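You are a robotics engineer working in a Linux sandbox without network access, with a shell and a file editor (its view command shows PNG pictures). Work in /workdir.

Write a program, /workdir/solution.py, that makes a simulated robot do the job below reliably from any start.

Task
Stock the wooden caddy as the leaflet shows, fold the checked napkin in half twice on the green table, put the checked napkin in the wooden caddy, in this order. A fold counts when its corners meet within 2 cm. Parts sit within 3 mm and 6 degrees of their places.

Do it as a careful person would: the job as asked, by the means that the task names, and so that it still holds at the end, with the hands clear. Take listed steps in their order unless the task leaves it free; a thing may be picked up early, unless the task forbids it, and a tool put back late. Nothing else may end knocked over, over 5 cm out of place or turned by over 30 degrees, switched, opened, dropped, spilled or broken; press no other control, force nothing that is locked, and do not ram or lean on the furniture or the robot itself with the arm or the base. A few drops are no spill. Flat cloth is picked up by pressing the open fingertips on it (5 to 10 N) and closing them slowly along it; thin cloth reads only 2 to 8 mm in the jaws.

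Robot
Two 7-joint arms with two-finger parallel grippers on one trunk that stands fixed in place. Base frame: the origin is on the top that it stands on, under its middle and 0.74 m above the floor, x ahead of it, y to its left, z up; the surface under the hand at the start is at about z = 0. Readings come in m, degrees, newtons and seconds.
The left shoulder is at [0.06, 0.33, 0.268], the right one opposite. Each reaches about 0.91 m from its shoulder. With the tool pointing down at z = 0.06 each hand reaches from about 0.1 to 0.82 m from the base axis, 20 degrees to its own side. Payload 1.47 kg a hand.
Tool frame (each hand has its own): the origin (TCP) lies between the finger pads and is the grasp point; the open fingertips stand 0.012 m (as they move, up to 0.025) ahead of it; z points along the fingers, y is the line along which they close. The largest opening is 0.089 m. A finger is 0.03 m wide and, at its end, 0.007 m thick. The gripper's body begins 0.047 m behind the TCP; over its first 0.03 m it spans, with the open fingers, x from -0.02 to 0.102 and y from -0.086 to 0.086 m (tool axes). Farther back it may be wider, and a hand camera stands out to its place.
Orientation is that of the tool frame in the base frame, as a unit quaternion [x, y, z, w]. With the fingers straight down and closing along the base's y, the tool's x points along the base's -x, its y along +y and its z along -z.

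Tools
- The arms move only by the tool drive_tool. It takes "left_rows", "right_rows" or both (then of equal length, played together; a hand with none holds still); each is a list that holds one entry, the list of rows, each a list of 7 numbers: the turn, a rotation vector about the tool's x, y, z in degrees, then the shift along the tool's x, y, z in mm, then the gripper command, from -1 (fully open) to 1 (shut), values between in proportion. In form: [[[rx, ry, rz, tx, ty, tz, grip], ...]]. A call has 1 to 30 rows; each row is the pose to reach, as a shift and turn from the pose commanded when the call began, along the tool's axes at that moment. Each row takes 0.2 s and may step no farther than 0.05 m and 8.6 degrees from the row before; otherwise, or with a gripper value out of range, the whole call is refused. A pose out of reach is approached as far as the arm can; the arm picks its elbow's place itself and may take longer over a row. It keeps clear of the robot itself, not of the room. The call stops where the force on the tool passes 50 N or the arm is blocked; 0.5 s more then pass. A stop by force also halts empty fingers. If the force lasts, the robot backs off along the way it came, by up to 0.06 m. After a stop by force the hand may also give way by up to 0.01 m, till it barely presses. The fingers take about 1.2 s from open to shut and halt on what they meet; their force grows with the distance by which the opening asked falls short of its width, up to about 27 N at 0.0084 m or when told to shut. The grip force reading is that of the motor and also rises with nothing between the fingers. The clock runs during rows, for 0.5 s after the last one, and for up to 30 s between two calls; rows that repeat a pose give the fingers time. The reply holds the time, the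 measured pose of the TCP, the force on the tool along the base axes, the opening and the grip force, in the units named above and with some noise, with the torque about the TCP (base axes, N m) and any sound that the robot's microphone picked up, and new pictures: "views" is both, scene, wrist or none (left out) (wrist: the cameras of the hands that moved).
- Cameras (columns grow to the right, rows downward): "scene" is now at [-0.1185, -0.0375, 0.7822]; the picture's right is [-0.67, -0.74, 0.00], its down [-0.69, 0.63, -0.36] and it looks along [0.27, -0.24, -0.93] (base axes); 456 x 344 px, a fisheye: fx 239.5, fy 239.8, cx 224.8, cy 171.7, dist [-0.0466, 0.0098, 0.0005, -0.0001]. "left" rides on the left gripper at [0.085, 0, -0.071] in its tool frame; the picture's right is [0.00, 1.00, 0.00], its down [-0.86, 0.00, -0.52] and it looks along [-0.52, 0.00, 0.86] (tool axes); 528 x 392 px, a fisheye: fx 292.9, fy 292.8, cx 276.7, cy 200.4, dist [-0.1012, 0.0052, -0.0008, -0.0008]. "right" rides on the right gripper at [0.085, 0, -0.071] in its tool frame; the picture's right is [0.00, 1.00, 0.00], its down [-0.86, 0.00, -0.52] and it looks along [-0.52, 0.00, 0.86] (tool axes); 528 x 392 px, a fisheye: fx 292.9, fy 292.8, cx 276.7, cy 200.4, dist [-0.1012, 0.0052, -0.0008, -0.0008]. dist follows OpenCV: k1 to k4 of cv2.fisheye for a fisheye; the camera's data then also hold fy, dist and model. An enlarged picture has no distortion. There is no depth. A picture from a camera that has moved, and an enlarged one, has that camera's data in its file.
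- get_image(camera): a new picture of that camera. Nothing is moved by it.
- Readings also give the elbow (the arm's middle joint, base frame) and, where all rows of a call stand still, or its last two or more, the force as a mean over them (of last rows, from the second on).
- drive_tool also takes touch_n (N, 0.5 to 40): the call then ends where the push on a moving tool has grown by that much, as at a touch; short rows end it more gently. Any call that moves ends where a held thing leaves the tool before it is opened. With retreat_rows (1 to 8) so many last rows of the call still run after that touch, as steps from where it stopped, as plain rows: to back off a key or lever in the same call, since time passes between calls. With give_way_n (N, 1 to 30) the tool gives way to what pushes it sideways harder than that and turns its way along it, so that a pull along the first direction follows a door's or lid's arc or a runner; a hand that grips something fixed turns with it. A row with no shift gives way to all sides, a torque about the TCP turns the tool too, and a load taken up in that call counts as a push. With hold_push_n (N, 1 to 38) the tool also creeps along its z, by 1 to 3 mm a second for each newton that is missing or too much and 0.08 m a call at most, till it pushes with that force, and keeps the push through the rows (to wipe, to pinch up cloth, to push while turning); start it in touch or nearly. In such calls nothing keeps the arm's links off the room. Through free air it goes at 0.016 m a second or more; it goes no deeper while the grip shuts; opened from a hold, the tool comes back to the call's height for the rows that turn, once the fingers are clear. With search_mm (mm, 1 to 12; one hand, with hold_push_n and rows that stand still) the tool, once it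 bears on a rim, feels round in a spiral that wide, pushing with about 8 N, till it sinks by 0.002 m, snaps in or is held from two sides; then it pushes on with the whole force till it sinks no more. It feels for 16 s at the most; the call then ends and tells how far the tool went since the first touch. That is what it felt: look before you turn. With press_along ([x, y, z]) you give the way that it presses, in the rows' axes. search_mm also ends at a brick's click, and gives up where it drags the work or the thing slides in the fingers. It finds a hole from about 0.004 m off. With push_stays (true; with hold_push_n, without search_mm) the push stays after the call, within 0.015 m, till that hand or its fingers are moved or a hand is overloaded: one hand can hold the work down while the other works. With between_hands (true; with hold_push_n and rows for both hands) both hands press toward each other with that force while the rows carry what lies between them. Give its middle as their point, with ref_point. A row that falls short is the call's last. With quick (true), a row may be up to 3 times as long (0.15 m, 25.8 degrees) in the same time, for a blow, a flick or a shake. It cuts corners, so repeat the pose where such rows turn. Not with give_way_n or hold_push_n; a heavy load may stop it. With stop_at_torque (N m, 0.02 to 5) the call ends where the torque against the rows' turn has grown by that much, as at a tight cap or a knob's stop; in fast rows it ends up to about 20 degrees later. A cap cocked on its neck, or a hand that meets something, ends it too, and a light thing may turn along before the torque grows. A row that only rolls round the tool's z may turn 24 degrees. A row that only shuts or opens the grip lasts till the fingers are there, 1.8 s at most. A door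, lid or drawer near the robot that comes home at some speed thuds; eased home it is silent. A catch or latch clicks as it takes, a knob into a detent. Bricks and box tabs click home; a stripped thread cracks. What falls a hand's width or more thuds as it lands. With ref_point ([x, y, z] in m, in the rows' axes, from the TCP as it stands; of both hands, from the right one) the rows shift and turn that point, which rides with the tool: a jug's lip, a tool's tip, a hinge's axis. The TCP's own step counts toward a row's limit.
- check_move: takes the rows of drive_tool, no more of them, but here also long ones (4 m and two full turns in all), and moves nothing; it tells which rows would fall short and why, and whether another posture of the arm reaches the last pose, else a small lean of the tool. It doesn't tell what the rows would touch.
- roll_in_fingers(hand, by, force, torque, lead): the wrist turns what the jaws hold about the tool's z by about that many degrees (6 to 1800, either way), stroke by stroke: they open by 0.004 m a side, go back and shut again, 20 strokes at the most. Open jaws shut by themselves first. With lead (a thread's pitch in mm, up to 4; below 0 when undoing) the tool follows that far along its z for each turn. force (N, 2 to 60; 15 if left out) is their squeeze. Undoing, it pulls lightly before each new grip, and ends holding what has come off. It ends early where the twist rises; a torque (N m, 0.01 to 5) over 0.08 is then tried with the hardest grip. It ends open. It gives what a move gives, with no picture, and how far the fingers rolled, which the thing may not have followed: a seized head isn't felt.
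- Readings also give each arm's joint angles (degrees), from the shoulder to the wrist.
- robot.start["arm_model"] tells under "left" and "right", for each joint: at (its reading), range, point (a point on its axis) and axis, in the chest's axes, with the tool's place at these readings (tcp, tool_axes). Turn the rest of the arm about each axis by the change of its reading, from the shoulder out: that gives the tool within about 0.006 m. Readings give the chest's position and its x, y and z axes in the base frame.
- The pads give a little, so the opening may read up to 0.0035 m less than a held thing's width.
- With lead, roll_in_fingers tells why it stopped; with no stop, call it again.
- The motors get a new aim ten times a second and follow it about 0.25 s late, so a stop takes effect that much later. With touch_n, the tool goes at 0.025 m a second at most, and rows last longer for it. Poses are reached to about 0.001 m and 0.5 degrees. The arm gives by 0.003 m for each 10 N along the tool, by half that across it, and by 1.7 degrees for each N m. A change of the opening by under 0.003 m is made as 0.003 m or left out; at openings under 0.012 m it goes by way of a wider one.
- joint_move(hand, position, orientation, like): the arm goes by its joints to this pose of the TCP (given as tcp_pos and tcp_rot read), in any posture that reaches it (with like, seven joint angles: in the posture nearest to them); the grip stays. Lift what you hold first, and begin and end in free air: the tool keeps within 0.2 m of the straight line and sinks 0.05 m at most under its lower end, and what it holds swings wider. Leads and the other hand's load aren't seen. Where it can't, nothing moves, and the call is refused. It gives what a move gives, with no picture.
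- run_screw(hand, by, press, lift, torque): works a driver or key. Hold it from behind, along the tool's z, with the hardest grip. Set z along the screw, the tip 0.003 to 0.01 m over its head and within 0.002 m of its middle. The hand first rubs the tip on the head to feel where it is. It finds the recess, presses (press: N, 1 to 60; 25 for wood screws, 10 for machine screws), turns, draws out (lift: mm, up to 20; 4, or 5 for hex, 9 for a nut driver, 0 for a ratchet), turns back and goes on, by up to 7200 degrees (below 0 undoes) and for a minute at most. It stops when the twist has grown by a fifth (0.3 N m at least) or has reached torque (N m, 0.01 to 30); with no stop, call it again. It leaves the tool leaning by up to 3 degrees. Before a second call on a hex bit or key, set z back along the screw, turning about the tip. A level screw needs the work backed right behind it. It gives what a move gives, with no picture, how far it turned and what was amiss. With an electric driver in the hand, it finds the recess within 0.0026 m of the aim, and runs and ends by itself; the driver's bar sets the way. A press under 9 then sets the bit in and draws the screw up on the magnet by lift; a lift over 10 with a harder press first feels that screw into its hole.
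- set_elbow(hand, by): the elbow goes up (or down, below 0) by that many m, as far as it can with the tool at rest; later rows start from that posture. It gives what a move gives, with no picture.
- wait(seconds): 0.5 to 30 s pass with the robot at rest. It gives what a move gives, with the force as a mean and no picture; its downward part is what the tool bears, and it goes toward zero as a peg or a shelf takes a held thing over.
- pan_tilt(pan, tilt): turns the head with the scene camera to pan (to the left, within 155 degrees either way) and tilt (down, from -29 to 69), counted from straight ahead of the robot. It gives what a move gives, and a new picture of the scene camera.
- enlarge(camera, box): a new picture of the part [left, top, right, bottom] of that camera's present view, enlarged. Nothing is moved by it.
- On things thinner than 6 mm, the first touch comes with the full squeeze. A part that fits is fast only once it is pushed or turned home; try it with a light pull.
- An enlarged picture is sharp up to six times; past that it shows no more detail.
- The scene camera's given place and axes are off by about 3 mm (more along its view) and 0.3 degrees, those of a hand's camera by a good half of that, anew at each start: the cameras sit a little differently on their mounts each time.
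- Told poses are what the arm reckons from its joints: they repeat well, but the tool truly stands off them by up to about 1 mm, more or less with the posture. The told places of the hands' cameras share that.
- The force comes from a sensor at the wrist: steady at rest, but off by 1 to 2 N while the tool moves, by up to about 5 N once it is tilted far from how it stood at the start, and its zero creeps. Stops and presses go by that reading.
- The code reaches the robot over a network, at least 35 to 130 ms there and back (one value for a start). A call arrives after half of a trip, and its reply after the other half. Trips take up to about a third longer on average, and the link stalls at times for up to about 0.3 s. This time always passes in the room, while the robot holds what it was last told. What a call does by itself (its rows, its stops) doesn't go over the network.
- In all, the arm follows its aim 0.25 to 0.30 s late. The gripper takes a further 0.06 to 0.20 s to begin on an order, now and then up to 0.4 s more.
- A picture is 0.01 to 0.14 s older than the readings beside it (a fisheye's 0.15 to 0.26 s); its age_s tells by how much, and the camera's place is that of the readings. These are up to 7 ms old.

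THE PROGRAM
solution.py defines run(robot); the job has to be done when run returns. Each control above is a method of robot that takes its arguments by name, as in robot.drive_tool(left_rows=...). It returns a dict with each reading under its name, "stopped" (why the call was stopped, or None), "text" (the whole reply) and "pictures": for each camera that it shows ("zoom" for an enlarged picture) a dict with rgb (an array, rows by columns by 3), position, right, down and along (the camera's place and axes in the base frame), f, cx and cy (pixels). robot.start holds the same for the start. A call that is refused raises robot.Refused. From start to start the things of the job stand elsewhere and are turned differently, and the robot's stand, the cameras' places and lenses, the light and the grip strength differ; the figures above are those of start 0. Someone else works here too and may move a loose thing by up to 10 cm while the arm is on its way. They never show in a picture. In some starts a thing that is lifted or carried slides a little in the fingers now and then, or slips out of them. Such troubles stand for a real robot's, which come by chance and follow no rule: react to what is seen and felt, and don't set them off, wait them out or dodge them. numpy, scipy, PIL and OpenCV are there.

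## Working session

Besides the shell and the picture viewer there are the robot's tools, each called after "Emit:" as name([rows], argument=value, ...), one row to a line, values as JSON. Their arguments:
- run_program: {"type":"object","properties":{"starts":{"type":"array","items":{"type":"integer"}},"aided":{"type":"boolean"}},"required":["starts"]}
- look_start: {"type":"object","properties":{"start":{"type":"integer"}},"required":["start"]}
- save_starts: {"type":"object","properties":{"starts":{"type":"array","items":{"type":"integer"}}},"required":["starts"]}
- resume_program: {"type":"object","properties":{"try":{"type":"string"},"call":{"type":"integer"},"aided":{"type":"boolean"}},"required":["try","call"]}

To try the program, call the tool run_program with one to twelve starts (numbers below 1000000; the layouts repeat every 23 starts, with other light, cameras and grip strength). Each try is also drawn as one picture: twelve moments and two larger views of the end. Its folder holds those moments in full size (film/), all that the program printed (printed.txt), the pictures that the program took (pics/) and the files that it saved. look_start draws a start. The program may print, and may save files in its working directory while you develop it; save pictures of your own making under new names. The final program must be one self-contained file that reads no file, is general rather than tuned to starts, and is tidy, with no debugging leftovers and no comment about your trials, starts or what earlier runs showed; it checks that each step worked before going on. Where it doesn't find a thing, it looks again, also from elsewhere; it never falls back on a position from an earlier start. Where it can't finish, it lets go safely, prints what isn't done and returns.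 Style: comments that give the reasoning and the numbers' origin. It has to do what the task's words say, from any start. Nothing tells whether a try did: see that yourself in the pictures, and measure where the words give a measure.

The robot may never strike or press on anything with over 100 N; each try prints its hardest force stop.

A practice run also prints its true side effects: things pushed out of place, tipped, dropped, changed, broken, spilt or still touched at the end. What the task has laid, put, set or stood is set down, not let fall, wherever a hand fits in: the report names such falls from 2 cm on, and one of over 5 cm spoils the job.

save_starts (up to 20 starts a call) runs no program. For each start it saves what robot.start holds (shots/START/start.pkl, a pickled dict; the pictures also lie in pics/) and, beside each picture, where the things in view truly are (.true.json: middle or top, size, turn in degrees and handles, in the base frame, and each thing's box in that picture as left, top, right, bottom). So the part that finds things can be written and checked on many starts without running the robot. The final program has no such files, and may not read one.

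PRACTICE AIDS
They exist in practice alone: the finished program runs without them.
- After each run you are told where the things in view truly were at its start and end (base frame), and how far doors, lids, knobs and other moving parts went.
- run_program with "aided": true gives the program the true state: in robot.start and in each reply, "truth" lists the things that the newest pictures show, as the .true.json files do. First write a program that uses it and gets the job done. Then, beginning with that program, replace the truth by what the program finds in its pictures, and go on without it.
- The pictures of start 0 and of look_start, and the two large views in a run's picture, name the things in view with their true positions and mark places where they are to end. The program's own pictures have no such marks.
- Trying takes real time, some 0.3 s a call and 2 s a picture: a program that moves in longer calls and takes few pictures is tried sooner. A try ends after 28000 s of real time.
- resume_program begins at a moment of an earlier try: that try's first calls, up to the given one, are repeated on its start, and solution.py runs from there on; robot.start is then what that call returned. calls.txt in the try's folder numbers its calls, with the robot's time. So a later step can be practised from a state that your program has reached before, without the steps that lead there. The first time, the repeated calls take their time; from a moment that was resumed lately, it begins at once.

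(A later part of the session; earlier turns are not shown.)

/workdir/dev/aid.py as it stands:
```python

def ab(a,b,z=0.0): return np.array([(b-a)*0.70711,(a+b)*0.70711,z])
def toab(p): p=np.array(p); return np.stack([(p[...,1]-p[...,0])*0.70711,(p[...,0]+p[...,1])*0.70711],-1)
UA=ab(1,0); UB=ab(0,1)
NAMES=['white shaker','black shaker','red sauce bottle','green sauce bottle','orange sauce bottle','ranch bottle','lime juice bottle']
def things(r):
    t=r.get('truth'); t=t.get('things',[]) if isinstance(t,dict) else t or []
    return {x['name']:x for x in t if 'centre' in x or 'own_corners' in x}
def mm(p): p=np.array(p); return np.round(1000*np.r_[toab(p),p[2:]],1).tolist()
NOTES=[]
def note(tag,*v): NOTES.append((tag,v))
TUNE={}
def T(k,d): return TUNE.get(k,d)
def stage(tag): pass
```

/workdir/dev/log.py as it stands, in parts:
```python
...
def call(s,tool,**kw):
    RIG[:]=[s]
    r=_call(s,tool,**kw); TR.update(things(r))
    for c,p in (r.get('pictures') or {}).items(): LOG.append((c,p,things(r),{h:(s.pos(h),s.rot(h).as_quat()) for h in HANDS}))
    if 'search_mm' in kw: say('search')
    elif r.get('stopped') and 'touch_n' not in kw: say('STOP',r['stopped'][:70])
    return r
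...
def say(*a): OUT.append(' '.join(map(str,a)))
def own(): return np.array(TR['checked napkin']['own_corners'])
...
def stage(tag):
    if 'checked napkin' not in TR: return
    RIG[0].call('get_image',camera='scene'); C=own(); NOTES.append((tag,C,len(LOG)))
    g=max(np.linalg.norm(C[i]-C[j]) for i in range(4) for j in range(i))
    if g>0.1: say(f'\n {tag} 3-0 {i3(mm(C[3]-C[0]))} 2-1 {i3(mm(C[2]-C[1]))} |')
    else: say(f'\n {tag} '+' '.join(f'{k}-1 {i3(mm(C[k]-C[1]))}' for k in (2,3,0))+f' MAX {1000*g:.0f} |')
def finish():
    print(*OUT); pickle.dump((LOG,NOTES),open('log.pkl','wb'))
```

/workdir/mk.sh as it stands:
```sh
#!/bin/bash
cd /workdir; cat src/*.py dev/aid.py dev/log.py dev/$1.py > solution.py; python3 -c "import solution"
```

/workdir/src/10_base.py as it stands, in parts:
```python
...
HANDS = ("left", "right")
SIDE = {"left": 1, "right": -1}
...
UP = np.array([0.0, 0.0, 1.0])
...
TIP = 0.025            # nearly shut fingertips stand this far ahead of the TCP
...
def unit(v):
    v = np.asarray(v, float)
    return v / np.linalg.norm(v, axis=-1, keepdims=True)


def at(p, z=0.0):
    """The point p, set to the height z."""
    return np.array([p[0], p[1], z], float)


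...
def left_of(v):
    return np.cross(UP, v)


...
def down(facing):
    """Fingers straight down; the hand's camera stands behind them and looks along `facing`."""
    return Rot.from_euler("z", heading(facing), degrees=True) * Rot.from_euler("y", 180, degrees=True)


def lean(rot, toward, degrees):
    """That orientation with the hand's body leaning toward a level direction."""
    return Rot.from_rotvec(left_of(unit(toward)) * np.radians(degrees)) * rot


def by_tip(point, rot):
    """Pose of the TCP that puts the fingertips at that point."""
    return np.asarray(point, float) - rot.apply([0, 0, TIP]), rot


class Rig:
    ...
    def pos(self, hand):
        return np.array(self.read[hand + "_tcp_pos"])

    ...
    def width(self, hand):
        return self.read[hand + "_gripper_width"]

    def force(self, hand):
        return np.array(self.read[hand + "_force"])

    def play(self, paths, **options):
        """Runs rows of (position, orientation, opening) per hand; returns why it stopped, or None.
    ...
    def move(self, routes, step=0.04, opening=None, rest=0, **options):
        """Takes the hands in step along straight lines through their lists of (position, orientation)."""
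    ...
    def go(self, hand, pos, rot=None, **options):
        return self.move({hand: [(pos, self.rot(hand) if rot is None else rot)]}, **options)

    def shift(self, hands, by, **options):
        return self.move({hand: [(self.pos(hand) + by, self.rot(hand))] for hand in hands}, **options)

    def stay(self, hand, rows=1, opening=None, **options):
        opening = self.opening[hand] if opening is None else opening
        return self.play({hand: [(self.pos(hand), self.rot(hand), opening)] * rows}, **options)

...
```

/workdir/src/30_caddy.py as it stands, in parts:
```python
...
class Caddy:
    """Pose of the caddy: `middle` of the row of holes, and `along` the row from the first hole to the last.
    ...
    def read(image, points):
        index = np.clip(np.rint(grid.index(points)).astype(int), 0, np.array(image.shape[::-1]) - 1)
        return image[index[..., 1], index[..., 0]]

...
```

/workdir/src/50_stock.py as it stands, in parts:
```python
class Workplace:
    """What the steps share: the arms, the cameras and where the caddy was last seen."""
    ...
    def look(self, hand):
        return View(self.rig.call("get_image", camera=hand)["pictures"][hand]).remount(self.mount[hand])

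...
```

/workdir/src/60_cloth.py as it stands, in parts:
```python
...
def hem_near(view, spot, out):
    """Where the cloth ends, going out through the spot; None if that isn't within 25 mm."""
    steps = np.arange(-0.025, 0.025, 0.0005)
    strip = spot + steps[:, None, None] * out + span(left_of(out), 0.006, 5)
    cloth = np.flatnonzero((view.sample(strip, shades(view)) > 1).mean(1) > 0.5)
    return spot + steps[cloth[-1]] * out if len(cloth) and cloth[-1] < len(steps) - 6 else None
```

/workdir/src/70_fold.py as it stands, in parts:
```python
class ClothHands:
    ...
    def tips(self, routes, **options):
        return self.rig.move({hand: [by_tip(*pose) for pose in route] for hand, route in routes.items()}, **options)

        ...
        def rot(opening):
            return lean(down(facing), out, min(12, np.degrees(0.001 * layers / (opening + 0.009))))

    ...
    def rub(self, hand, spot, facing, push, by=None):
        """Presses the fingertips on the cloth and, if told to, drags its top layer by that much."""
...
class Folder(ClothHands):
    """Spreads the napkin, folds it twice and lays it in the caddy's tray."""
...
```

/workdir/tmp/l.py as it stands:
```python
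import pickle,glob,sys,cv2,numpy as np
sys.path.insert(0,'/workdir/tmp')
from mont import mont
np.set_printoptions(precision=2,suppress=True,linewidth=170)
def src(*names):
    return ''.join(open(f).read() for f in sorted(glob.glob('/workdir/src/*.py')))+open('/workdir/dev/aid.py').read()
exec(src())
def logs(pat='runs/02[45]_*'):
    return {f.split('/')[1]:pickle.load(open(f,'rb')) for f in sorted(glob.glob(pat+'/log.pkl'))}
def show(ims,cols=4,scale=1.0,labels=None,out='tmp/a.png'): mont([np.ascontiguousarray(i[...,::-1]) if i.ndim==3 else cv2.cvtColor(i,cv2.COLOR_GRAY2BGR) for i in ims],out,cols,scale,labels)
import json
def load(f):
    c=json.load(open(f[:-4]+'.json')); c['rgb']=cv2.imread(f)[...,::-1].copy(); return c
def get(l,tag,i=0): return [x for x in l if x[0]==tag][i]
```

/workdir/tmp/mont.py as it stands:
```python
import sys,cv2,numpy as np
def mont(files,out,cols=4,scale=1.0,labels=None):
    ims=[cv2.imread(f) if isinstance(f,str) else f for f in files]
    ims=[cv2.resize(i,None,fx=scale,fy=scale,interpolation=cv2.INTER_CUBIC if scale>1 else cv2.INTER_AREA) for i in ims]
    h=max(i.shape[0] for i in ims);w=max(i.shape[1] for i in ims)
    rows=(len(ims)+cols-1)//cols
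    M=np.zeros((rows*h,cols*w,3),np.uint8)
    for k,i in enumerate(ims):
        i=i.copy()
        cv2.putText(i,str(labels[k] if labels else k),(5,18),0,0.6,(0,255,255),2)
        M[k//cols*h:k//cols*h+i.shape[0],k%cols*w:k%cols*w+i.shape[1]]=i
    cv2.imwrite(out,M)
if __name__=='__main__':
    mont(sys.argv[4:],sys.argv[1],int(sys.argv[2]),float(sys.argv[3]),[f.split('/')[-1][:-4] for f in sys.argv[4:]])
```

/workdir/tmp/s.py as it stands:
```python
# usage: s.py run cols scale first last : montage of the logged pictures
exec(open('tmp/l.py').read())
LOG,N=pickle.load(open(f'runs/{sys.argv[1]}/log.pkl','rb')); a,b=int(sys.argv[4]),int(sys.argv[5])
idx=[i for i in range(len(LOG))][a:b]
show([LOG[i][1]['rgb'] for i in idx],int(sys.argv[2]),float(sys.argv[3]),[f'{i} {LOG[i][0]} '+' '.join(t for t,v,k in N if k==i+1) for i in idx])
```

View /workdir/tmp/a.png

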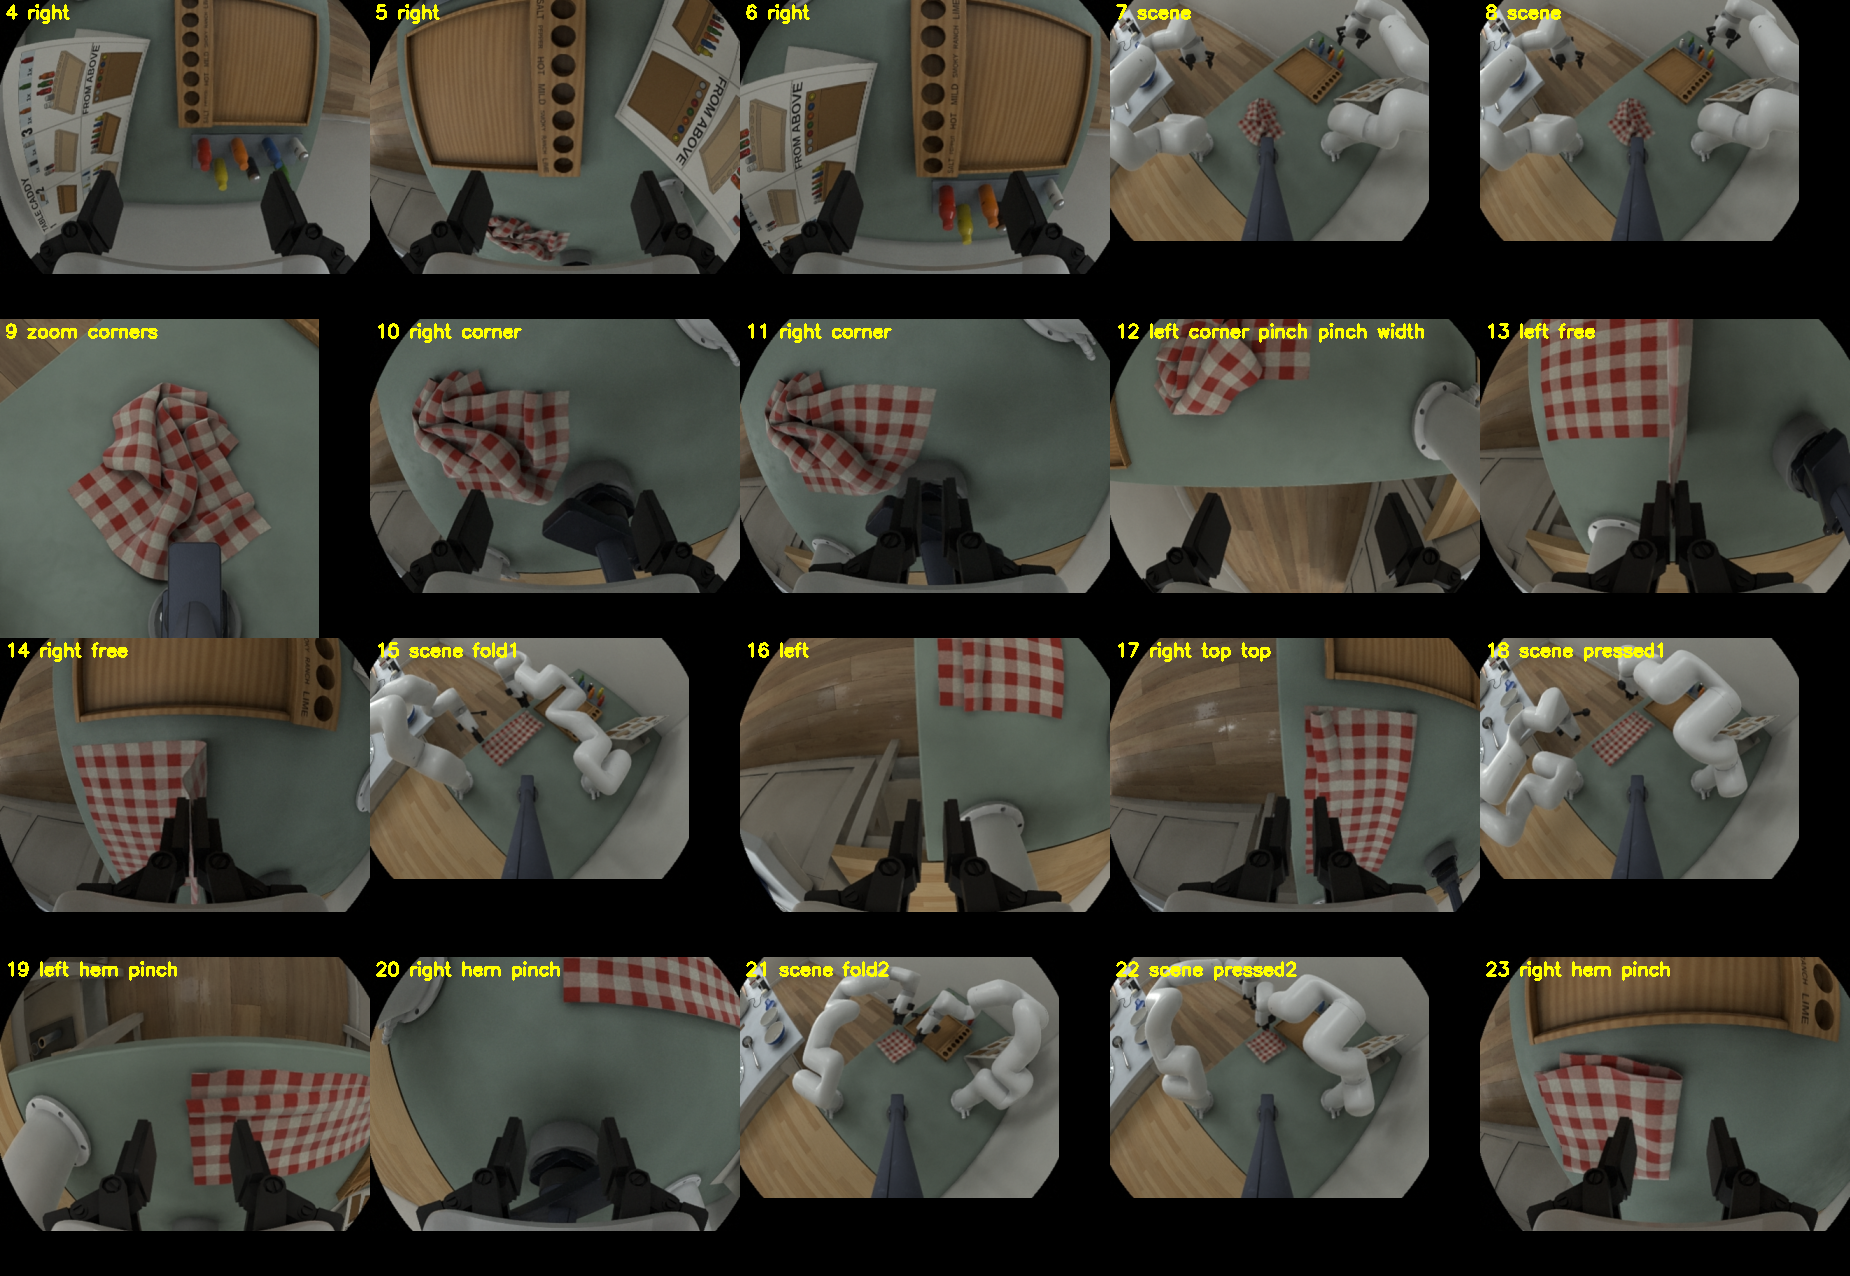

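```bash
cd /workdir && ls runs/022_start1 runs/029_start44; tail -30 runs/022_start1/*.py 2>/dev/null; cat runs/022_start[023]/printed.txt | grep -v SHORT | cut -c1-170; python3 tmp/s.py 029_start44 5 0.7 8 24
```

```text
runs/022_start1:
calls.txt
film
film.png
pics
printed.txt
solution.py

runs/029_start44:
calls.txt
film
film.png
log.pkl
pics
printed.txt
solution.py
    tips(b,{h:[(P[h]+fw*S*x+[0,0,z],lean(lean(R,u,s),fw,l+1e-6)) for x,z,l in Wy] for h,s in(('left',10),('right',-2))},step=0.02)
    letgo(b,['left','right'])
    park(b)
    return True
def carry(b,C,side,flip,e=0.042,t=0.004,W=0.163,inset=0.012,th=30,zr=0.022):
    c=toab(C); a0=c[:,0].min()+0.004; b1=c[:,1].max() if side>0 else c[:,1].mean()-W
    if not grab2(b,ab(a0+W-inset,b1),ab(a0+inset,b1),side*UB,e,t,0): return False
    R=down(135); P={h:toab(tip(b,h)) for h in('left','right')}; D=P['left'][0]-P['right'][0]; a1=(P['left'][0]+P['right'][0])/2; b0=P['left'][1]; L=W-e
    d=-side if flip else side; am=-0.5
    Wy=[(a1,b0-side*0.06,0.07,0),(a1,b0-side*0.10,L+0.01,0),(a1,b0-side*0.1,L+0.06,0)]
    if d<0: Wy+=[(am,0.35,L+0.06,0),(am,0.35,L+0.015,0),(am,0.26,L-0.03,0.3),(am,0.21,0.06,0.8),(am,0.295-L,0.006+zr,1)]
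    else: Wy+=[(am,0.11,L+0.06,0),(am,0.11,L+0.005,0),(am,0.17,L-0.02,0.3),(am,0.225,0.06,0.8),(am,0.13+L,0.006+zr,1)]
    tips(b,{h:[(ab(a+s*D/2,x,z),lean(lean(R,UA,l),d*UB,k*(th if flip else -10)+1e-6)) for a,x,z,k in Wy] for h,s,l in(('left',1,2),('right',-1,-10))},step=0.02)
    if flip: letgo(b,['left','right'])
    else: release(b,['left','right'],d*UB,w=0.05)
    both(b,[(b.pos('left')*[1,1,0]+[0,0,0.16],down(135)),([0.36,0.3,0.22],down(180))],[(b.pos('right')*[1,1,0]-UA*0.03+[0,0,0.16],down(135)),([0.42,-0.45,0.35],down(135))])
    return True
def run(robot):
    b=Bot(robot); k=idx(robot)%4; begin(b)
    if not fold1(b,e=0.04,t=0.0008): return
    C=tr(b,'fold1')
    press2(b,{'left':C[3]-UA*0.015-UB*0.017,'right':C[2]+UA*0.015-UB*0.017},down(135)); park(b)
    C=corners(b,'pressed')
    if not fold2(b,C,**[dict(e=0.04),dict(e=0.046),dict(e=0.04,t=0.0015,push=12),dict(e=0.046,t=0.0015,push=12,th=42)][k]): return
    C=corners(b,'fold2')
    m=(C[1]+C[2])/2
    press(b,'right',m+UA*0.02-UB*0.015,down(225)); press(b,'right',m+UA*0.02-UB*0.145,down(225)); park(b)
    C=corners(b,'pressed')
    if not carry(b,C,*[(1,1),(-1,0),(-1,1),(1,0)][k]): return
    C=corners(b,'tray')
pinch left z-1.0 cop-7 F5.2 w 0.0021 0.0021 26.6 
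pinch right z-0.7 cop-17 F7.9 w 0.0021 0.0021 27.1 
stretched 0.3172 3.3
laid ab [[-16, 345], [-344, 344], [-348, 89], [-16, 90]] z [9, 1, 100, 102] open 0.78 top 0.116 {}
fold1 [[-15, 346, 9], [-344, 344, 1], [-347, 336, 15], [-16, 341, 11]] 0.016 {'21': 16, '30': 5}
pressed ab [[-16, 347], [-343, 344], [-348, 341], [-16, 343]] z [6, 1, 11, 8] open 0.5 top 0.012 {'21': 11, '30': 4}
pinch left z-1.0 cop2 F7.0 w 0.0039 0.0039 27.2 
pinch right z-0.5 cop5 F7.4 w 0.0039 0.0039 10.5 
fold2 ab [[-335, 349], [-342, 341], [-346, 339], [-339, 346]] z [15, 1, 3, 14] open 0.27 top 0.019 {'10': 17, '20': 19, '21': 4, '30': 5, '31': 14, '32': 14}
pressed ab [[-339, 350], [-342, 342], [-346, 341], [-342, 347]] z [8, 1, 2, 9] open 0.27 top 0.012 {'10': 11, '20': 13, '21': 4, '30': 4, '31': 9, '32': 10}
pinch right z0.3 cop8 F8.1 w 0.0045 0.0045 8.2 
pinch left z-0.3 cop20 F7.8 w 0.0027 0.0027 6.9 
tray ab [[-573, 126], [-404, 321], [-583, 163], [-581, 148]] z [18, 24, 13, 19] open 0.29 top 0.044 {'20': 39, '30': 23, '32': 16}
pinch left z-1.2 cop-5 F8.5 w 0.002 0.002 27.9 
pinch right z-1.1 cop-10 F7.9 w 0.002 0.002 27.6 
stretched 0.3164 3.4
laid ab [[-18, 349], [-346, 346], [-349, 91], [-16, 91]] z [9, 1, 99, 100] open 0.78 top 0.114 {}
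fold1 [[-18, 349, 8], [-346, 346, 1], [-349, 339, 15], [-18, 346, 11]] 0.016 {'21': 15, '30': 4}
pressed ab [[-18, 351], [-346, 346], [-350, 344], [-16, 347]] z [7, 1, 11, 9] open 0.5 top 0.011 {'21': 10, '30': 4}
pinch left z-1.0 cop9 F11.1 w 0.0084 0.0084 21.6 
pinch right z-1.3 cop-9 F11.2 w 0.0 0.0 21.7 
pinch left z-0.8 cop8 F7.0 w 0.0025 0.0025 8.7 
pinch right z-1.1 cop-9 F8.9 w 0.0025 0.0025 3.7 
stretched 0.316 3.9
laid ab [[-16, 345], [-344, 344], [-349, 90], [-14, 89]] z [9, 1, 101, 101] open 0.78 top 0.116 {}
fold1 [[-15, 346, 9], [-344, 344, 1], [-346, 339, 13], [-13, 339, 11]] 0.014 {'21': 13, '30': 7}
pressed ab [[-15, 346], [-343, 344], [-345, 342], [-12, 342]] z [5, 1, 10, 7] open 0.5 top 0.011 {'21': 9, '30': 5}
pinch left z-1.7 cop11 F13.1 w 0.0036 0.0036 27.9 
pinch right z-2.0 cop-9 F11.3 w 0.0011 0.0011 6.9 
stopped: stopped in row 20 (right hand): the held thing left the tool; the commanded pose is now the measured one
fold2 ab [[-326, 356], [-339, 339], [-339, 342], [-339, 354]] z [13, 1, 2, 17] open 0.28 top 0.021 {'10': 24, '20': 21, '21': 3, '30': 13, '31': 22, '32': 19}
pressed ab [[-329, 359], [-339, 339], [-339, 343], [-342, 356]] z [7, 1, 3, 14] open 0.28 top 0.022 {'10': 22, '20': 18, '21': 4, '30': 15, '31': 21, '32': 17}
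pinch right z-0.6 cop-6 F8.3 w 0.0064 0.0064 15.4 
pinch left z-1.1 cop36 F7.5 w 0.0025 0.0025 7.3 
tray ab [[-569, 294], [-412, 137], [-359, 187], [-579, 295]] z [12, 31, 33, 9] open 0.33 top 0.06 {'21': 73, '30': 11}
```

View /workdir/tmp/a.png

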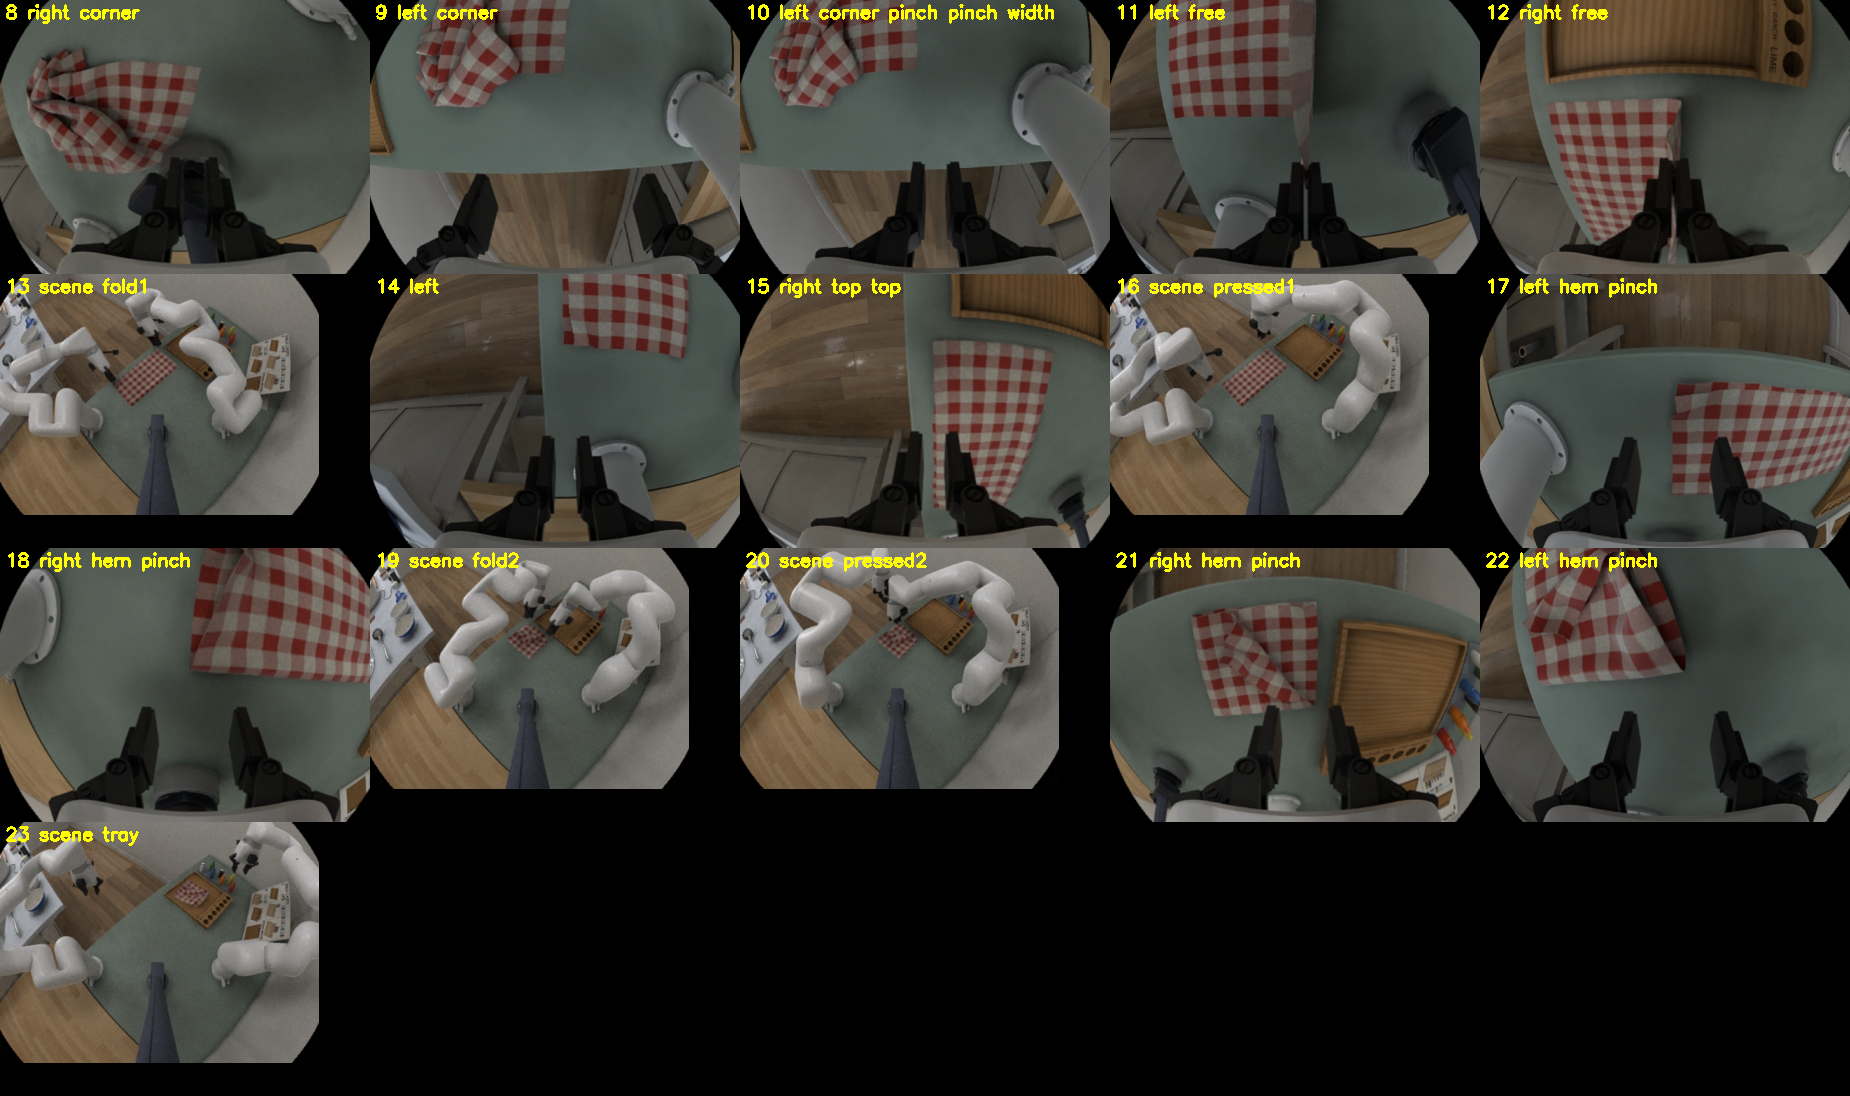

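```bash
cd /workdir && grep -n get_image runs/029_start31/calls.txt | sed -n 8,16p; python3 - <<'E'
import pickle
exec(open('/workdir/tmp/l.py').read())
for r in ('029_start31','029_start44'):
    LOG,N=pickle.load(open(f'runs/{r}/log.pkl','rb'))
    for t,v,k in N:
        if t=='free': print(r,v[0],mm(v[1]),[mm(LOG[k-1][3][h][0]) for h in HANDS])
        if t=='hem': print(r,v,[mm(LOG[k-1][3][h][0]) for h in HANDS])
        if t in('pressed2',): print(r,t,[mm(LOG[k-1][3][h][0]) for h in HANDS])
E
cat >> dev/log.py <<'E'
def resumed(robot):
    w=Workplace(robot); w.rig.call('wait',seconds=0.5); w.rig.call('get_image',camera='scene'); LOG.clear()
    for h in HANDS: w.rig.opening[h]=0 if w.rig.width(h)<0.011 else w.rig.width(h)
    w.caddy=Caddy(ab(-0.5196,0.038),UA)
    return w,Folder(w)
def jaws(rig,hs=HANDS,r=75):
    for h in hs: rig.call('enlarge',camera=h,box=[277-r,235-r,277+r,235+r])
E
cat > dev/e5.py <<'E'
def run(robot):
    w,f=resumed(robot); rig=w.rig; C=own()*[1,1,0]
    side=unit(C[0]-C[1]); out=-left_of(side); hem=(C[0]+C[1])/2; width=0.309
    def to(arc): f.tips({h:[(at(hem+width/2*SIDE[h]*side-(0.04+s)*out,z),lean(down(side),out,t)) for s,z,t in arc] for h in HANDS},step=0.02)
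    jaws(rig)
    to([(0.07,0.10,20),(0.025,0.06,40),(0,0.025,40),(0,0.014,40)]); jaws(rig)
    for h in HANDS: rig.stay(h,2,opening=0.012)
    jaws(rig)
    for k in range(3):
        rig.play({h:[(rig.pos(h)+(0.006*UP-rig.rot(h).apply([0,0,0.045]))/3,rig.rot(h),0.03)] for h in HANDS}); jaws(rig)
    stage('fold1'); finish()
E
./mk.sh e5
```

```text
29:29 51.5 s get_image
35:35 60.0 s get_image
37:37 61.6 s get_image
54:54 102.5 s get_image
55:55 102.8 s get_image
58:58 109.4 s get_image
66:66 121.9 s get_image
67:67 122.0 s get_image
68:68 122.2 s get_image
029_start31 left [-9.8, 360.9, 2.0] [[-26.4, 183.4, 150.4], [-336.7, 187.0, 150.0]]
029_start31 right [-339.9, 350.9, 2.0] [[-26.4, 183.4, 150.4], [-336.7, 187.0, 150.0]]
029_start31 ('left', 4) [[-9.8, 346.8, 105.6], [-1.6, 104.4, 145.4]]
029_start31 ('right', 0) [[-41.7, 351.3, 31.4], [-2.3, 127.1, 136.2]]
029_start31 pressed2 [[-356.3, 459.7, 160.0], [-316.2, 328.1, 73.4]]
029_start31 ('right', 10) [[-75.7, 193.2, 145.4], [-319.0, 184.4, 105.1]]
029_start31 ('left', None) [[-175.9, 190.6, 104.9], [-325.3, 208.7, 32.1]]
029_start44 left [-13.6, 351.2, 2.0] [[-23.1, 170.6, 150.0], [-333.6, 170.1, 150.1]]
029_start44 right [-343.1, 344.8, 2.0] [[-23.1, 170.6, 150.0], [-333.6, 170.1, 150.1]]
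029_start44 ('left', -1) [[-11.8, 335.8, 104.4], [-11.0, 93.3, 143.9]]
029_start44 ('right', 5) [[-48.2, 341.3, 31.0], [-11.0, 193.3, 105.4]]
029_start44 pressed2 [[-351.6, 459.8, 161.0], [-323.1, 326.5, 71.3]]
029_start44 ('right', 0) [[-323.2, 447.1, 192.6], [-305.7, 297.9, 187.0]]
029_start44 ('left', -11) [[-186.8, 184.4, 104.7], [-335.5, 217.7, 32.4]]
```

Emit:
resume_program(try="runs/029_start31", call=55, aided=true)

```text
start 31: the program ran to its end; ended at 115 s after 21 calls; force stops 0; side effects: none; picture: runs/030_start31/film.png
truly, at the start (base frame, m): white shaker middle [0.717, -0.297, 0.048], turned 135.0 degrees; black shaker middle [0.674, -0.419, 0.048], turned 135.0 degrees; red sauce bottle middle [0.552, -0.462, 0.055], turned 135.0 degrees; green sauce bottle middle [0.729, -0.364, 0.055], turned 135.0 degrees; orange sauce bottle middle [0.607, -0.407, 0.055], turned 135.0 degrees; ranch bottle middle [0.662, -0.352, 0.055], turned 135.0 degrees; lime juice bottle middle [0.619, -0.474, 0.055], turned 135.0 degrees; checked napkin middle [0.194, 0.027, 0.014], its own corners [[0.247, 0.031, 0.001], [0.231, -0.055, 0.004], [0.12, -0.092, 0.001], [0.168, 0.155, 0.001]], 35% lying open; green table top [0.214, -0.26, 0.0], turned 135.0 degrees; wooden caddy top [0.508, -0.227, 0.006], turned 135.0 degrees; table caddy leaflet middle [0.309, -0.598, 0.133], turned 115.0 degrees; wooden caddy middle [0.486, -0.249, 0.015], turned 135.0 degrees
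truly, at the end (base frame, m): black shaker middle [0.674, -0.419, 0.048], turned 135.0 degrees; red sauce bottle middle [0.552, -0.462, 0.055], turned 135.0 degrees; green sauce bottle middle [0.729, -0.364, 0.055], turned 135.0 degrees; orange sauce bottle middle [0.607, -0.407, 0.055], turned 135.0 degrees; ranch bottle middle [0.662, -0.352, 0.055], turned 135.0 degrees; lime juice bottle middle [0.619, -0.474, 0.055], turned 135.0 degrees; checked napkin middle [0.316, 0.072, 0.002], its own corners [[0.256, 0.242, 0.01], [0.488, 0.01, 0.001], [0.494, 0.018, 0.008], [0.248, 0.241, 0.011]], 51% lying open; green table top [0.214, -0.26, 0.0], turned 135.0 degrees; wooden caddy top [0.508, -0.227, 0.006], turned 135.0 degrees; wooden caddy middle [0.486, -0.249, 0.015], turned 135.0 degrees

 fold1 3-0 5,-6,1 2-1 1,10,7 |
```

```bash
cd /workdir && cat > tmp/z.py <<'E'
# montage of zooms of the newest run: rows = hands
exec(open('tmp/l.py').read())
import os
r=sys.argv[1] if len(sys.argv)>1 and sys.argv[1]!='-' else sorted(os.listdir('runs'))[-1]
LOG,N=pickle.load(open(f'runs/{r}/log.pkl','rb'))
Z=[np.clip(x[1]['rgb']*1.5,0,255).astype(np.uint8) for x in LOG if x[0]=='zoom']; k=int(sys.argv[2]) if len(sys.argv)>2 else 2
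Z=sum([Z[i::k] for i in range(k)],[]); n=(len(Z)+k-1)//k
show(Z,n,min(0.8,1900/n/Z[0].shape[1]))
E
python3 tmp/z.py
```

```text
(no output)
```

View /workdir/tmp/a.png

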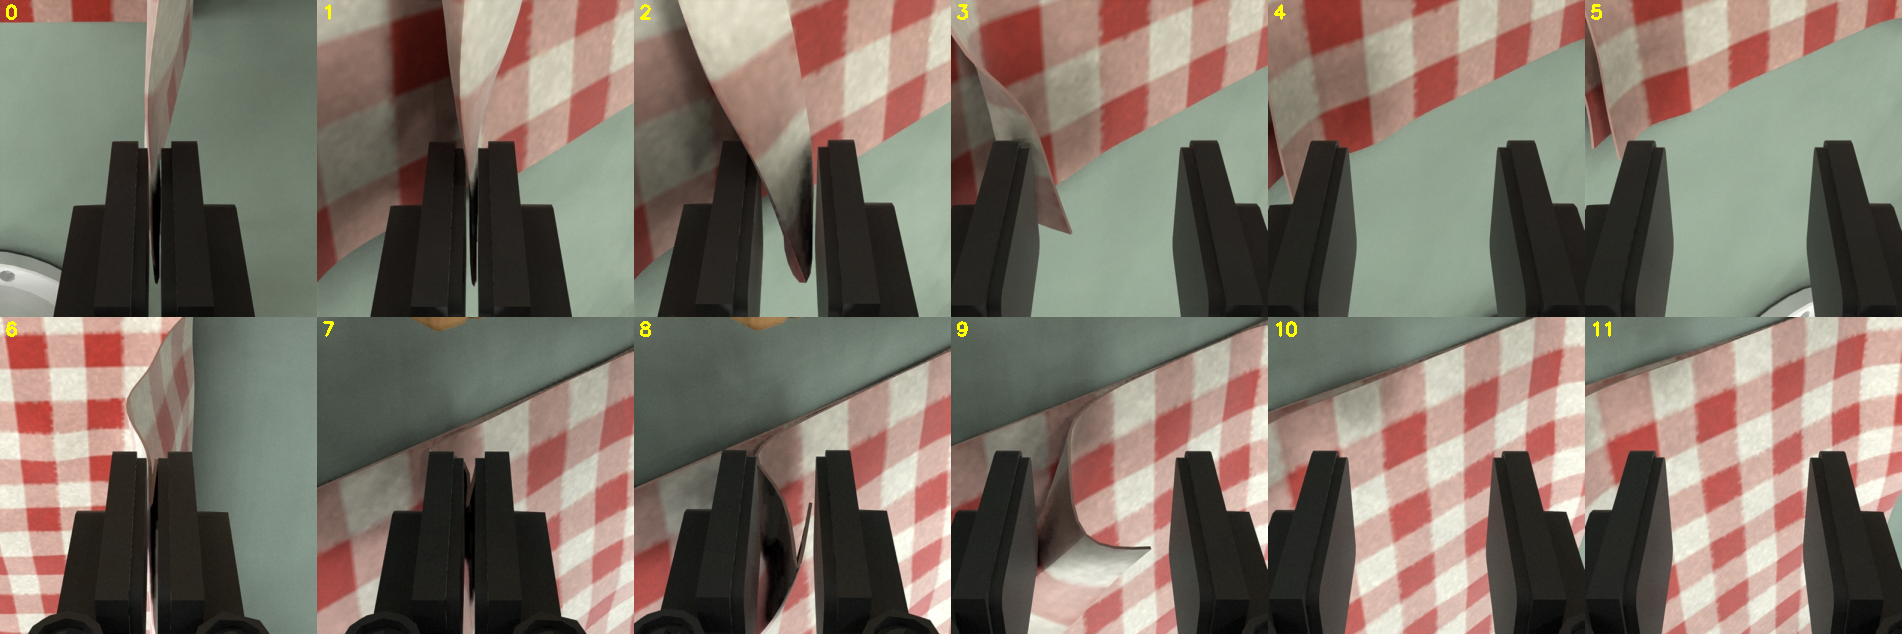

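```bash
cd /workdir && tail -2 runs/030_start31/calls.txt; cat > dev/e6.py <<'E'
def pinchx(f,hand,hem,out,facing,rise,bite=0.04,gap=0.006,push=8,n=10,pin=1.0,servo=None):
    rig=f.rig; wide=bite+gap
    def rot(o): return lean(down(facing),out,min(12,np.degrees(rise/(o+0.009))))
    spot=hem+(wide/2-bite)*out
    f.tips({hand:[(at(spot,z),rot(wide)) for z in (0.06,0.018,0.005+rise)]},opening=wide,rest=2)
    F0,T0=rig.force(hand),np.array(rig.read[hand+'_wrist_torque'])
    def cop():
        F=rig.force(hand)-F0; Tq=np.array(rig.read[hand+'_wrist_torque'])-T0
        r=np.array([(-TIP*F[0]-Tq[1])/F[2],(Tq[0]-TIP*F[1])/F[2],0]); return r@out,r@facing,F[2]
    def le(): e=(rig.rot(hand)*rot(wide).inv()).as_rotvec(degrees=True); return e@left_of(out),e@out
    e0=le()
    rig.stay(hand,7,hold_push_n=push); c=cop(); e1=le()
    s=f'{hand[0]} t{rise*1000:.1f} e{e0[0]:.1f}>{e1[0]:.1f},{e1[1]:.1f} cop{c[0]*1000:.0f},{c[1]*1000:.0f} F{c[2]:.1f} z{rig.tip(hand)[2]*1000:.1f}'
    tip,give=rig.tip(hand),rig.rot(hand)*rot(wide).inv()
    rows=[(*by_tip(tip-pin*(wide-o)/2*out,give*rot(o)),o) for o in np.linspace(wide,0.013,n)[1:]]
    rig.play({hand:rows+[(*rows[-1][:2],0)]*2},hold_push_n=push)
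    rig.shift([hand],0.008*UP)
    say(s,f'W{rig.width(hand)*1000:.1f}\n'); jaws(rig,[hand],100)
def undo(f,hand,hem,out,facing):
    rig=f.rig
    rig.play({hand:[(rig.pos(hand)+o/2*out,rig.rot(hand),o) for o in [*np.linspace(0.013,0.05,6),0.05,0.05]]})
    rig.shift([hand],0.05*UP)
def run(robot):
    w,f=resumed(robot); rig=w.rig
    rig.move({h:[(at(rig.pos(h),0.16),down(UA))] for h in HANDS})
    C=own()*[1,1,0]; start=(C[0]+C[3])/2; fw=unit((C[1]+C[2])/2-start); facing=-left_of(fw)
    f.rub('left',start+0.02*(facing+fw),UA,10)
    hems={'left':at(start,0.003)+0.012*facing,'right':at(start,0.003)+0.155*facing}
    wait={'left':ab(0.05,0.45,0.15),'right':ab(-0.3,0.15,0.2)}
    for h in HANDS: rig.go(h,wait[h],down(facing))
    for h in HANDS:
        for kw in VAR:
            f.tips({h:[(at(hems[h],0.08),down(facing))]},opening=0.046,rest=2)
            hem=hem_near(w.look(h),hems[h],-fw)
            if hem is None: say('none'); break
            say(f'{1000*(hem-hems[h])@-fw:.0f}')
            pinchx(f,h,hem,-fw,facing,**kw); undo(f,h,hem,-fw,facing)
        rig.go(h,wait[h])
    stage('end'); finish()
E
(cat dev/e6.py; echo "VAR=[dict(rise=0.002),dict(rise=0.003),dict(rise=0.004)]") > dev/x.py; ./mk.sh x
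```

```text
75 115.2 s enlarge
76 115.3 s get_image
```

Emit:
resume_program(try="runs/030_start31", call=76, aided=true)

```text
start 31: the program ran to its end; ended at 178 s after 40 calls; force stops 0; side effects: none; picture: runs/031_start31/film.png
truly, at the start (base frame, m): white shaker middle [0.717, -0.297, 0.048], turned 135.0 degrees; black shaker middle [0.674, -0.419, 0.048], turned 135.0 degrees; red sauce bottle middle [0.552, -0.462, 0.055], turned 135.0 degrees; green sauce bottle middle [0.729, -0.364, 0.055], turned 135.0 degrees; orange sauce bottle middle [0.607, -0.407, 0.055], turned 135.0 degrees; ranch bottle middle [0.662, -0.352, 0.055], turned 135.0 degrees; lime juice bottle middle [0.619, -0.474, 0.055], turned 135.0 degrees; checked napkin middle [0.194, 0.027, 0.014], its own corners [[0.247, 0.031, 0.001], [0.231, -0.055, 0.004], [0.12, -0.092, 0.001], [0.168, 0.155, 0.001]], 35% lying open; green table top [0.214, -0.26, 0.0], turned 135.0 degrees; wooden caddy top [0.508, -0.227, 0.006], turned 135.0 degrees; table caddy leaflet middle [0.309, -0.598, 0.133], turned 115.0 degrees; wooden caddy middle [0.486, -0.249, 0.015], turned 135.0 degrees
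truly, at the end (base frame, m): white shaker middle [0.717, -0.297, 0.048], turned 135.0 degrees; black shaker middle [0.674, -0.419, 0.048], turned 135.0 degrees; red sauce bottle middle [0.552, -0.462, 0.055], turned 135.0 degrees; green sauce bottle middle [0.729, -0.364, 0.055], turned 135.0 degrees; orange sauce bottle middle [0.607, -0.407, 0.055], turned 135.0 degrees; ranch bottle middle [0.662, -0.352, 0.055], turned 135.0 degrees; lime juice bottle middle [0.619, -0.474, 0.055], turned 135.0 degrees; checked napkin middle [0.318, 0.074, 0.002], its own corners [[0.273, 0.237, 0.003], [0.488, 0.01, 0.001], [0.495, 0.018, 0.007], [0.261, 0.237, 0.003]], 49% lying open; green table top [0.214, -0.26, 0.0], turned 135.0 degrees; wooden caddy top [0.508, -0.227, 0.006], turned 135.0 degrees; wooden caddy middle [0.486, -0.249, 0.015], turned 135.0 degrees; soup bowl middle [0.368, 0.679, 0.194], turned -135.0 degrees
3 l t2.0 e0.2>0.2,-0.0 cop17,2 F6.6 z-0.6 W2.4
 -7 l t3.0 e-0.4>-0.4,-0.1 cop26,0 F7.6 z-0.3 W12.7
 -13 STOP stopped in row 10 (left hand): the arm was blocked (hand on something  l t4.0 e-0.2>-0.6,0.1 cop23,-5 F8.0 z-0.1 W13.2
 none 
 end 3-0 8,-8,0 2-1 1,11,6 |
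```

```bash
cd /workdir && python3 tmp/z.py - 1
```

```text
(no output)
```

View /workdir/tmp/a.png

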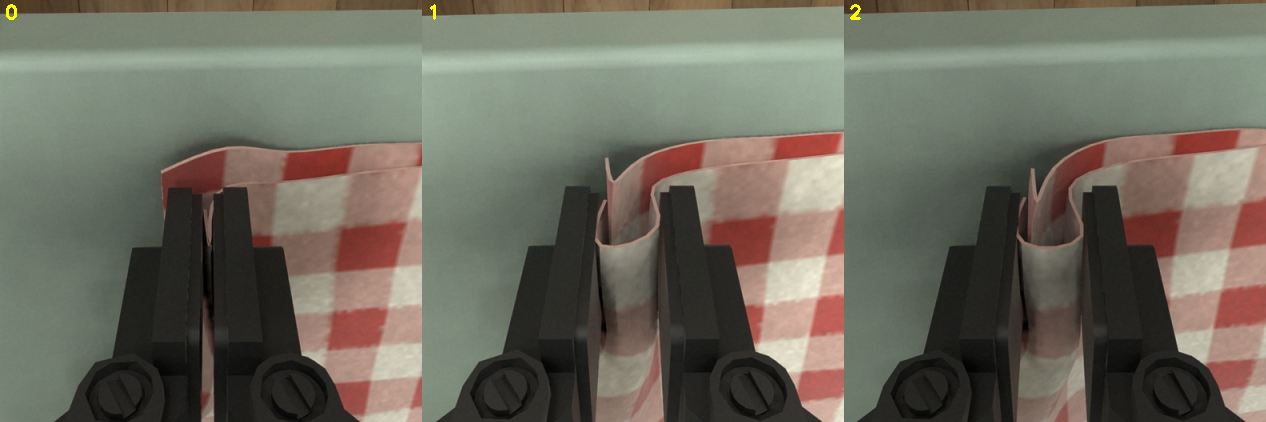

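```bash
cd /workdir && python3 - <<'E'
p='dev/log.py'; s=open(p).read()
s=s.replace("    for c,p in (r.get","    TEXT.append((tool,{k:v for k,v in kw.items() if 'rows' not in k},[len(v[0]) for k,v in kw.items() if k.endswith('_rows')],r['text'],{h:(mm(s.pos(h)),s.read[h+'_joint angles'],s.width(h)) for h in HANDS}))\n    for c,p in (r.get").replace("OUT=[]","OUT=[]; TEXT=[]").replace("pickle.dump((LOG,NOTES),open('log.pkl','wb'))","pickle.dump((LOG,NOTES),open('log.pkl','wb')); pickle.dump(TEXT,open('text.pkl','wb'))")
open(p,'w').write(s)
E
cat > tmp/x.py <<'E'
import pickle,sys,os
r=sys.argv[1] if sys.argv[1]!='-' else sorted(os.listdir('runs'))[-1]
T=pickle.load(open(f'runs/{r}/text.pkl','rb')); a,b=(int(sys.argv[2]),int(sys.argv[3])) if len(sys.argv)>2 else (0,0)
for i,(tool,kw,n,text,H) in enumerate(T):
    L=[l for l in text.split('\n') if not l.startswith(('left_','right_','chest','head','clock','left joints allow','right joints allow','picture','truth','done','scene','zoom','left:','right:'))]
    if a<=i+1<=b or (a==b==0 and any(k in text for k in('short','blocked','limit','thud','reach'))):
        kw.pop('views',0); print(i+1,tool,str(kw)[:50],n,' '.join(f"{h[0]}{[round(x) for x in p]}w{w*1000:.1f}" for h,(p,j,w) in H.items()),' / '.join(L)[:330] if tool=='drive_tool' else '')
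E
./mk.sh x
```

```text
(no output)
```

Emit:
resume_program(try="runs/030_start31", call=76, aided=true)

```text
start 31: the program ran to its end; ended at 182 s after 40 calls; force stops 0; side effects: napkin is still touched; picture: runs/032_start31/film.png
truly, at the start (base frame, m): white shaker middle [0.717, -0.297, 0.048], turned 135.0 degrees; black shaker middle [0.674, -0.419, 0.048], turned 135.0 degrees; red sauce bottle middle [0.552, -0.462, 0.055], turned 135.0 degrees; green sauce bottle middle [0.729, -0.364, 0.055], turned 135.0 degrees; orange sauce bottle middle [0.607, -0.407, 0.055], turned 135.0 degrees; ranch bottle middle [0.662, -0.352, 0.055], turned 135.0 degrees; lime juice bottle middle [0.619, -0.474, 0.055], turned 135.0 degrees; checked napkin middle [0.194, 0.027, 0.014], its own corners [[0.247, 0.031, 0.001], [0.231, -0.055, 0.004], [0.12, -0.092, 0.001], [0.168, 0.155, 0.001]], 35% lying open; green table top [0.214, -0.26, 0.0], turned 135.0 degrees; wooden caddy top [0.508, -0.227, 0.006], turned 135.0 degrees; table caddy leaflet middle [0.309, -0.598, 0.133], turned 115.0 degrees; wooden caddy middle [0.486, -0.249, 0.015], turned 135.0 degrees
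truly, at the end (base frame, m): white shaker middle [0.717, -0.297, 0.048], turned 135.0 degrees; black shaker middle [0.674, -0.419, 0.048], turned 135.0 degrees; red sauce bottle middle [0.552, -0.462, 0.055], turned 135.0 degrees; green sauce bottle middle [0.729, -0.364, 0.055], turned 135.0 degrees; orange sauce bottle middle [0.607, -0.407, 0.055], turned 135.0 degrees; ranch bottle middle [0.662, -0.352, 0.055], turned 135.0 degrees; lime juice bottle middle [0.619, -0.474, 0.055], turned 135.0 degrees; checked napkin middle [0.32, 0.077, 0.002], its own corners [[0.273, 0.226, 0.001], [0.488, 0.01, 0.001], [0.496, 0.026, 0.005], [0.273, 0.232, 0.006]], 49% lying open; green table top [0.214, -0.26, 0.0], turned 135.0 degrees; wooden caddy top [0.508, -0.227, 0.006], turned 135.0 degrees; wooden caddy middle [0.486, -0.249, 0.015], turned 135.0 degrees
3 l t2.0 e0.2>0.0,0.0 cop14,5 F7.5 z-0.6 W2.9
 -3 l t3.0 e-0.1>-0.5,-0.1 cop27,2 F7.9 z-0.4 W3.2
 -10 l t4.0 e0.1>-0.2,0.1 cop27,-5 F7.3 z0.3 W3.6
 none 
 end 3-0 4,4,5 2-1 6,17,4 |
```

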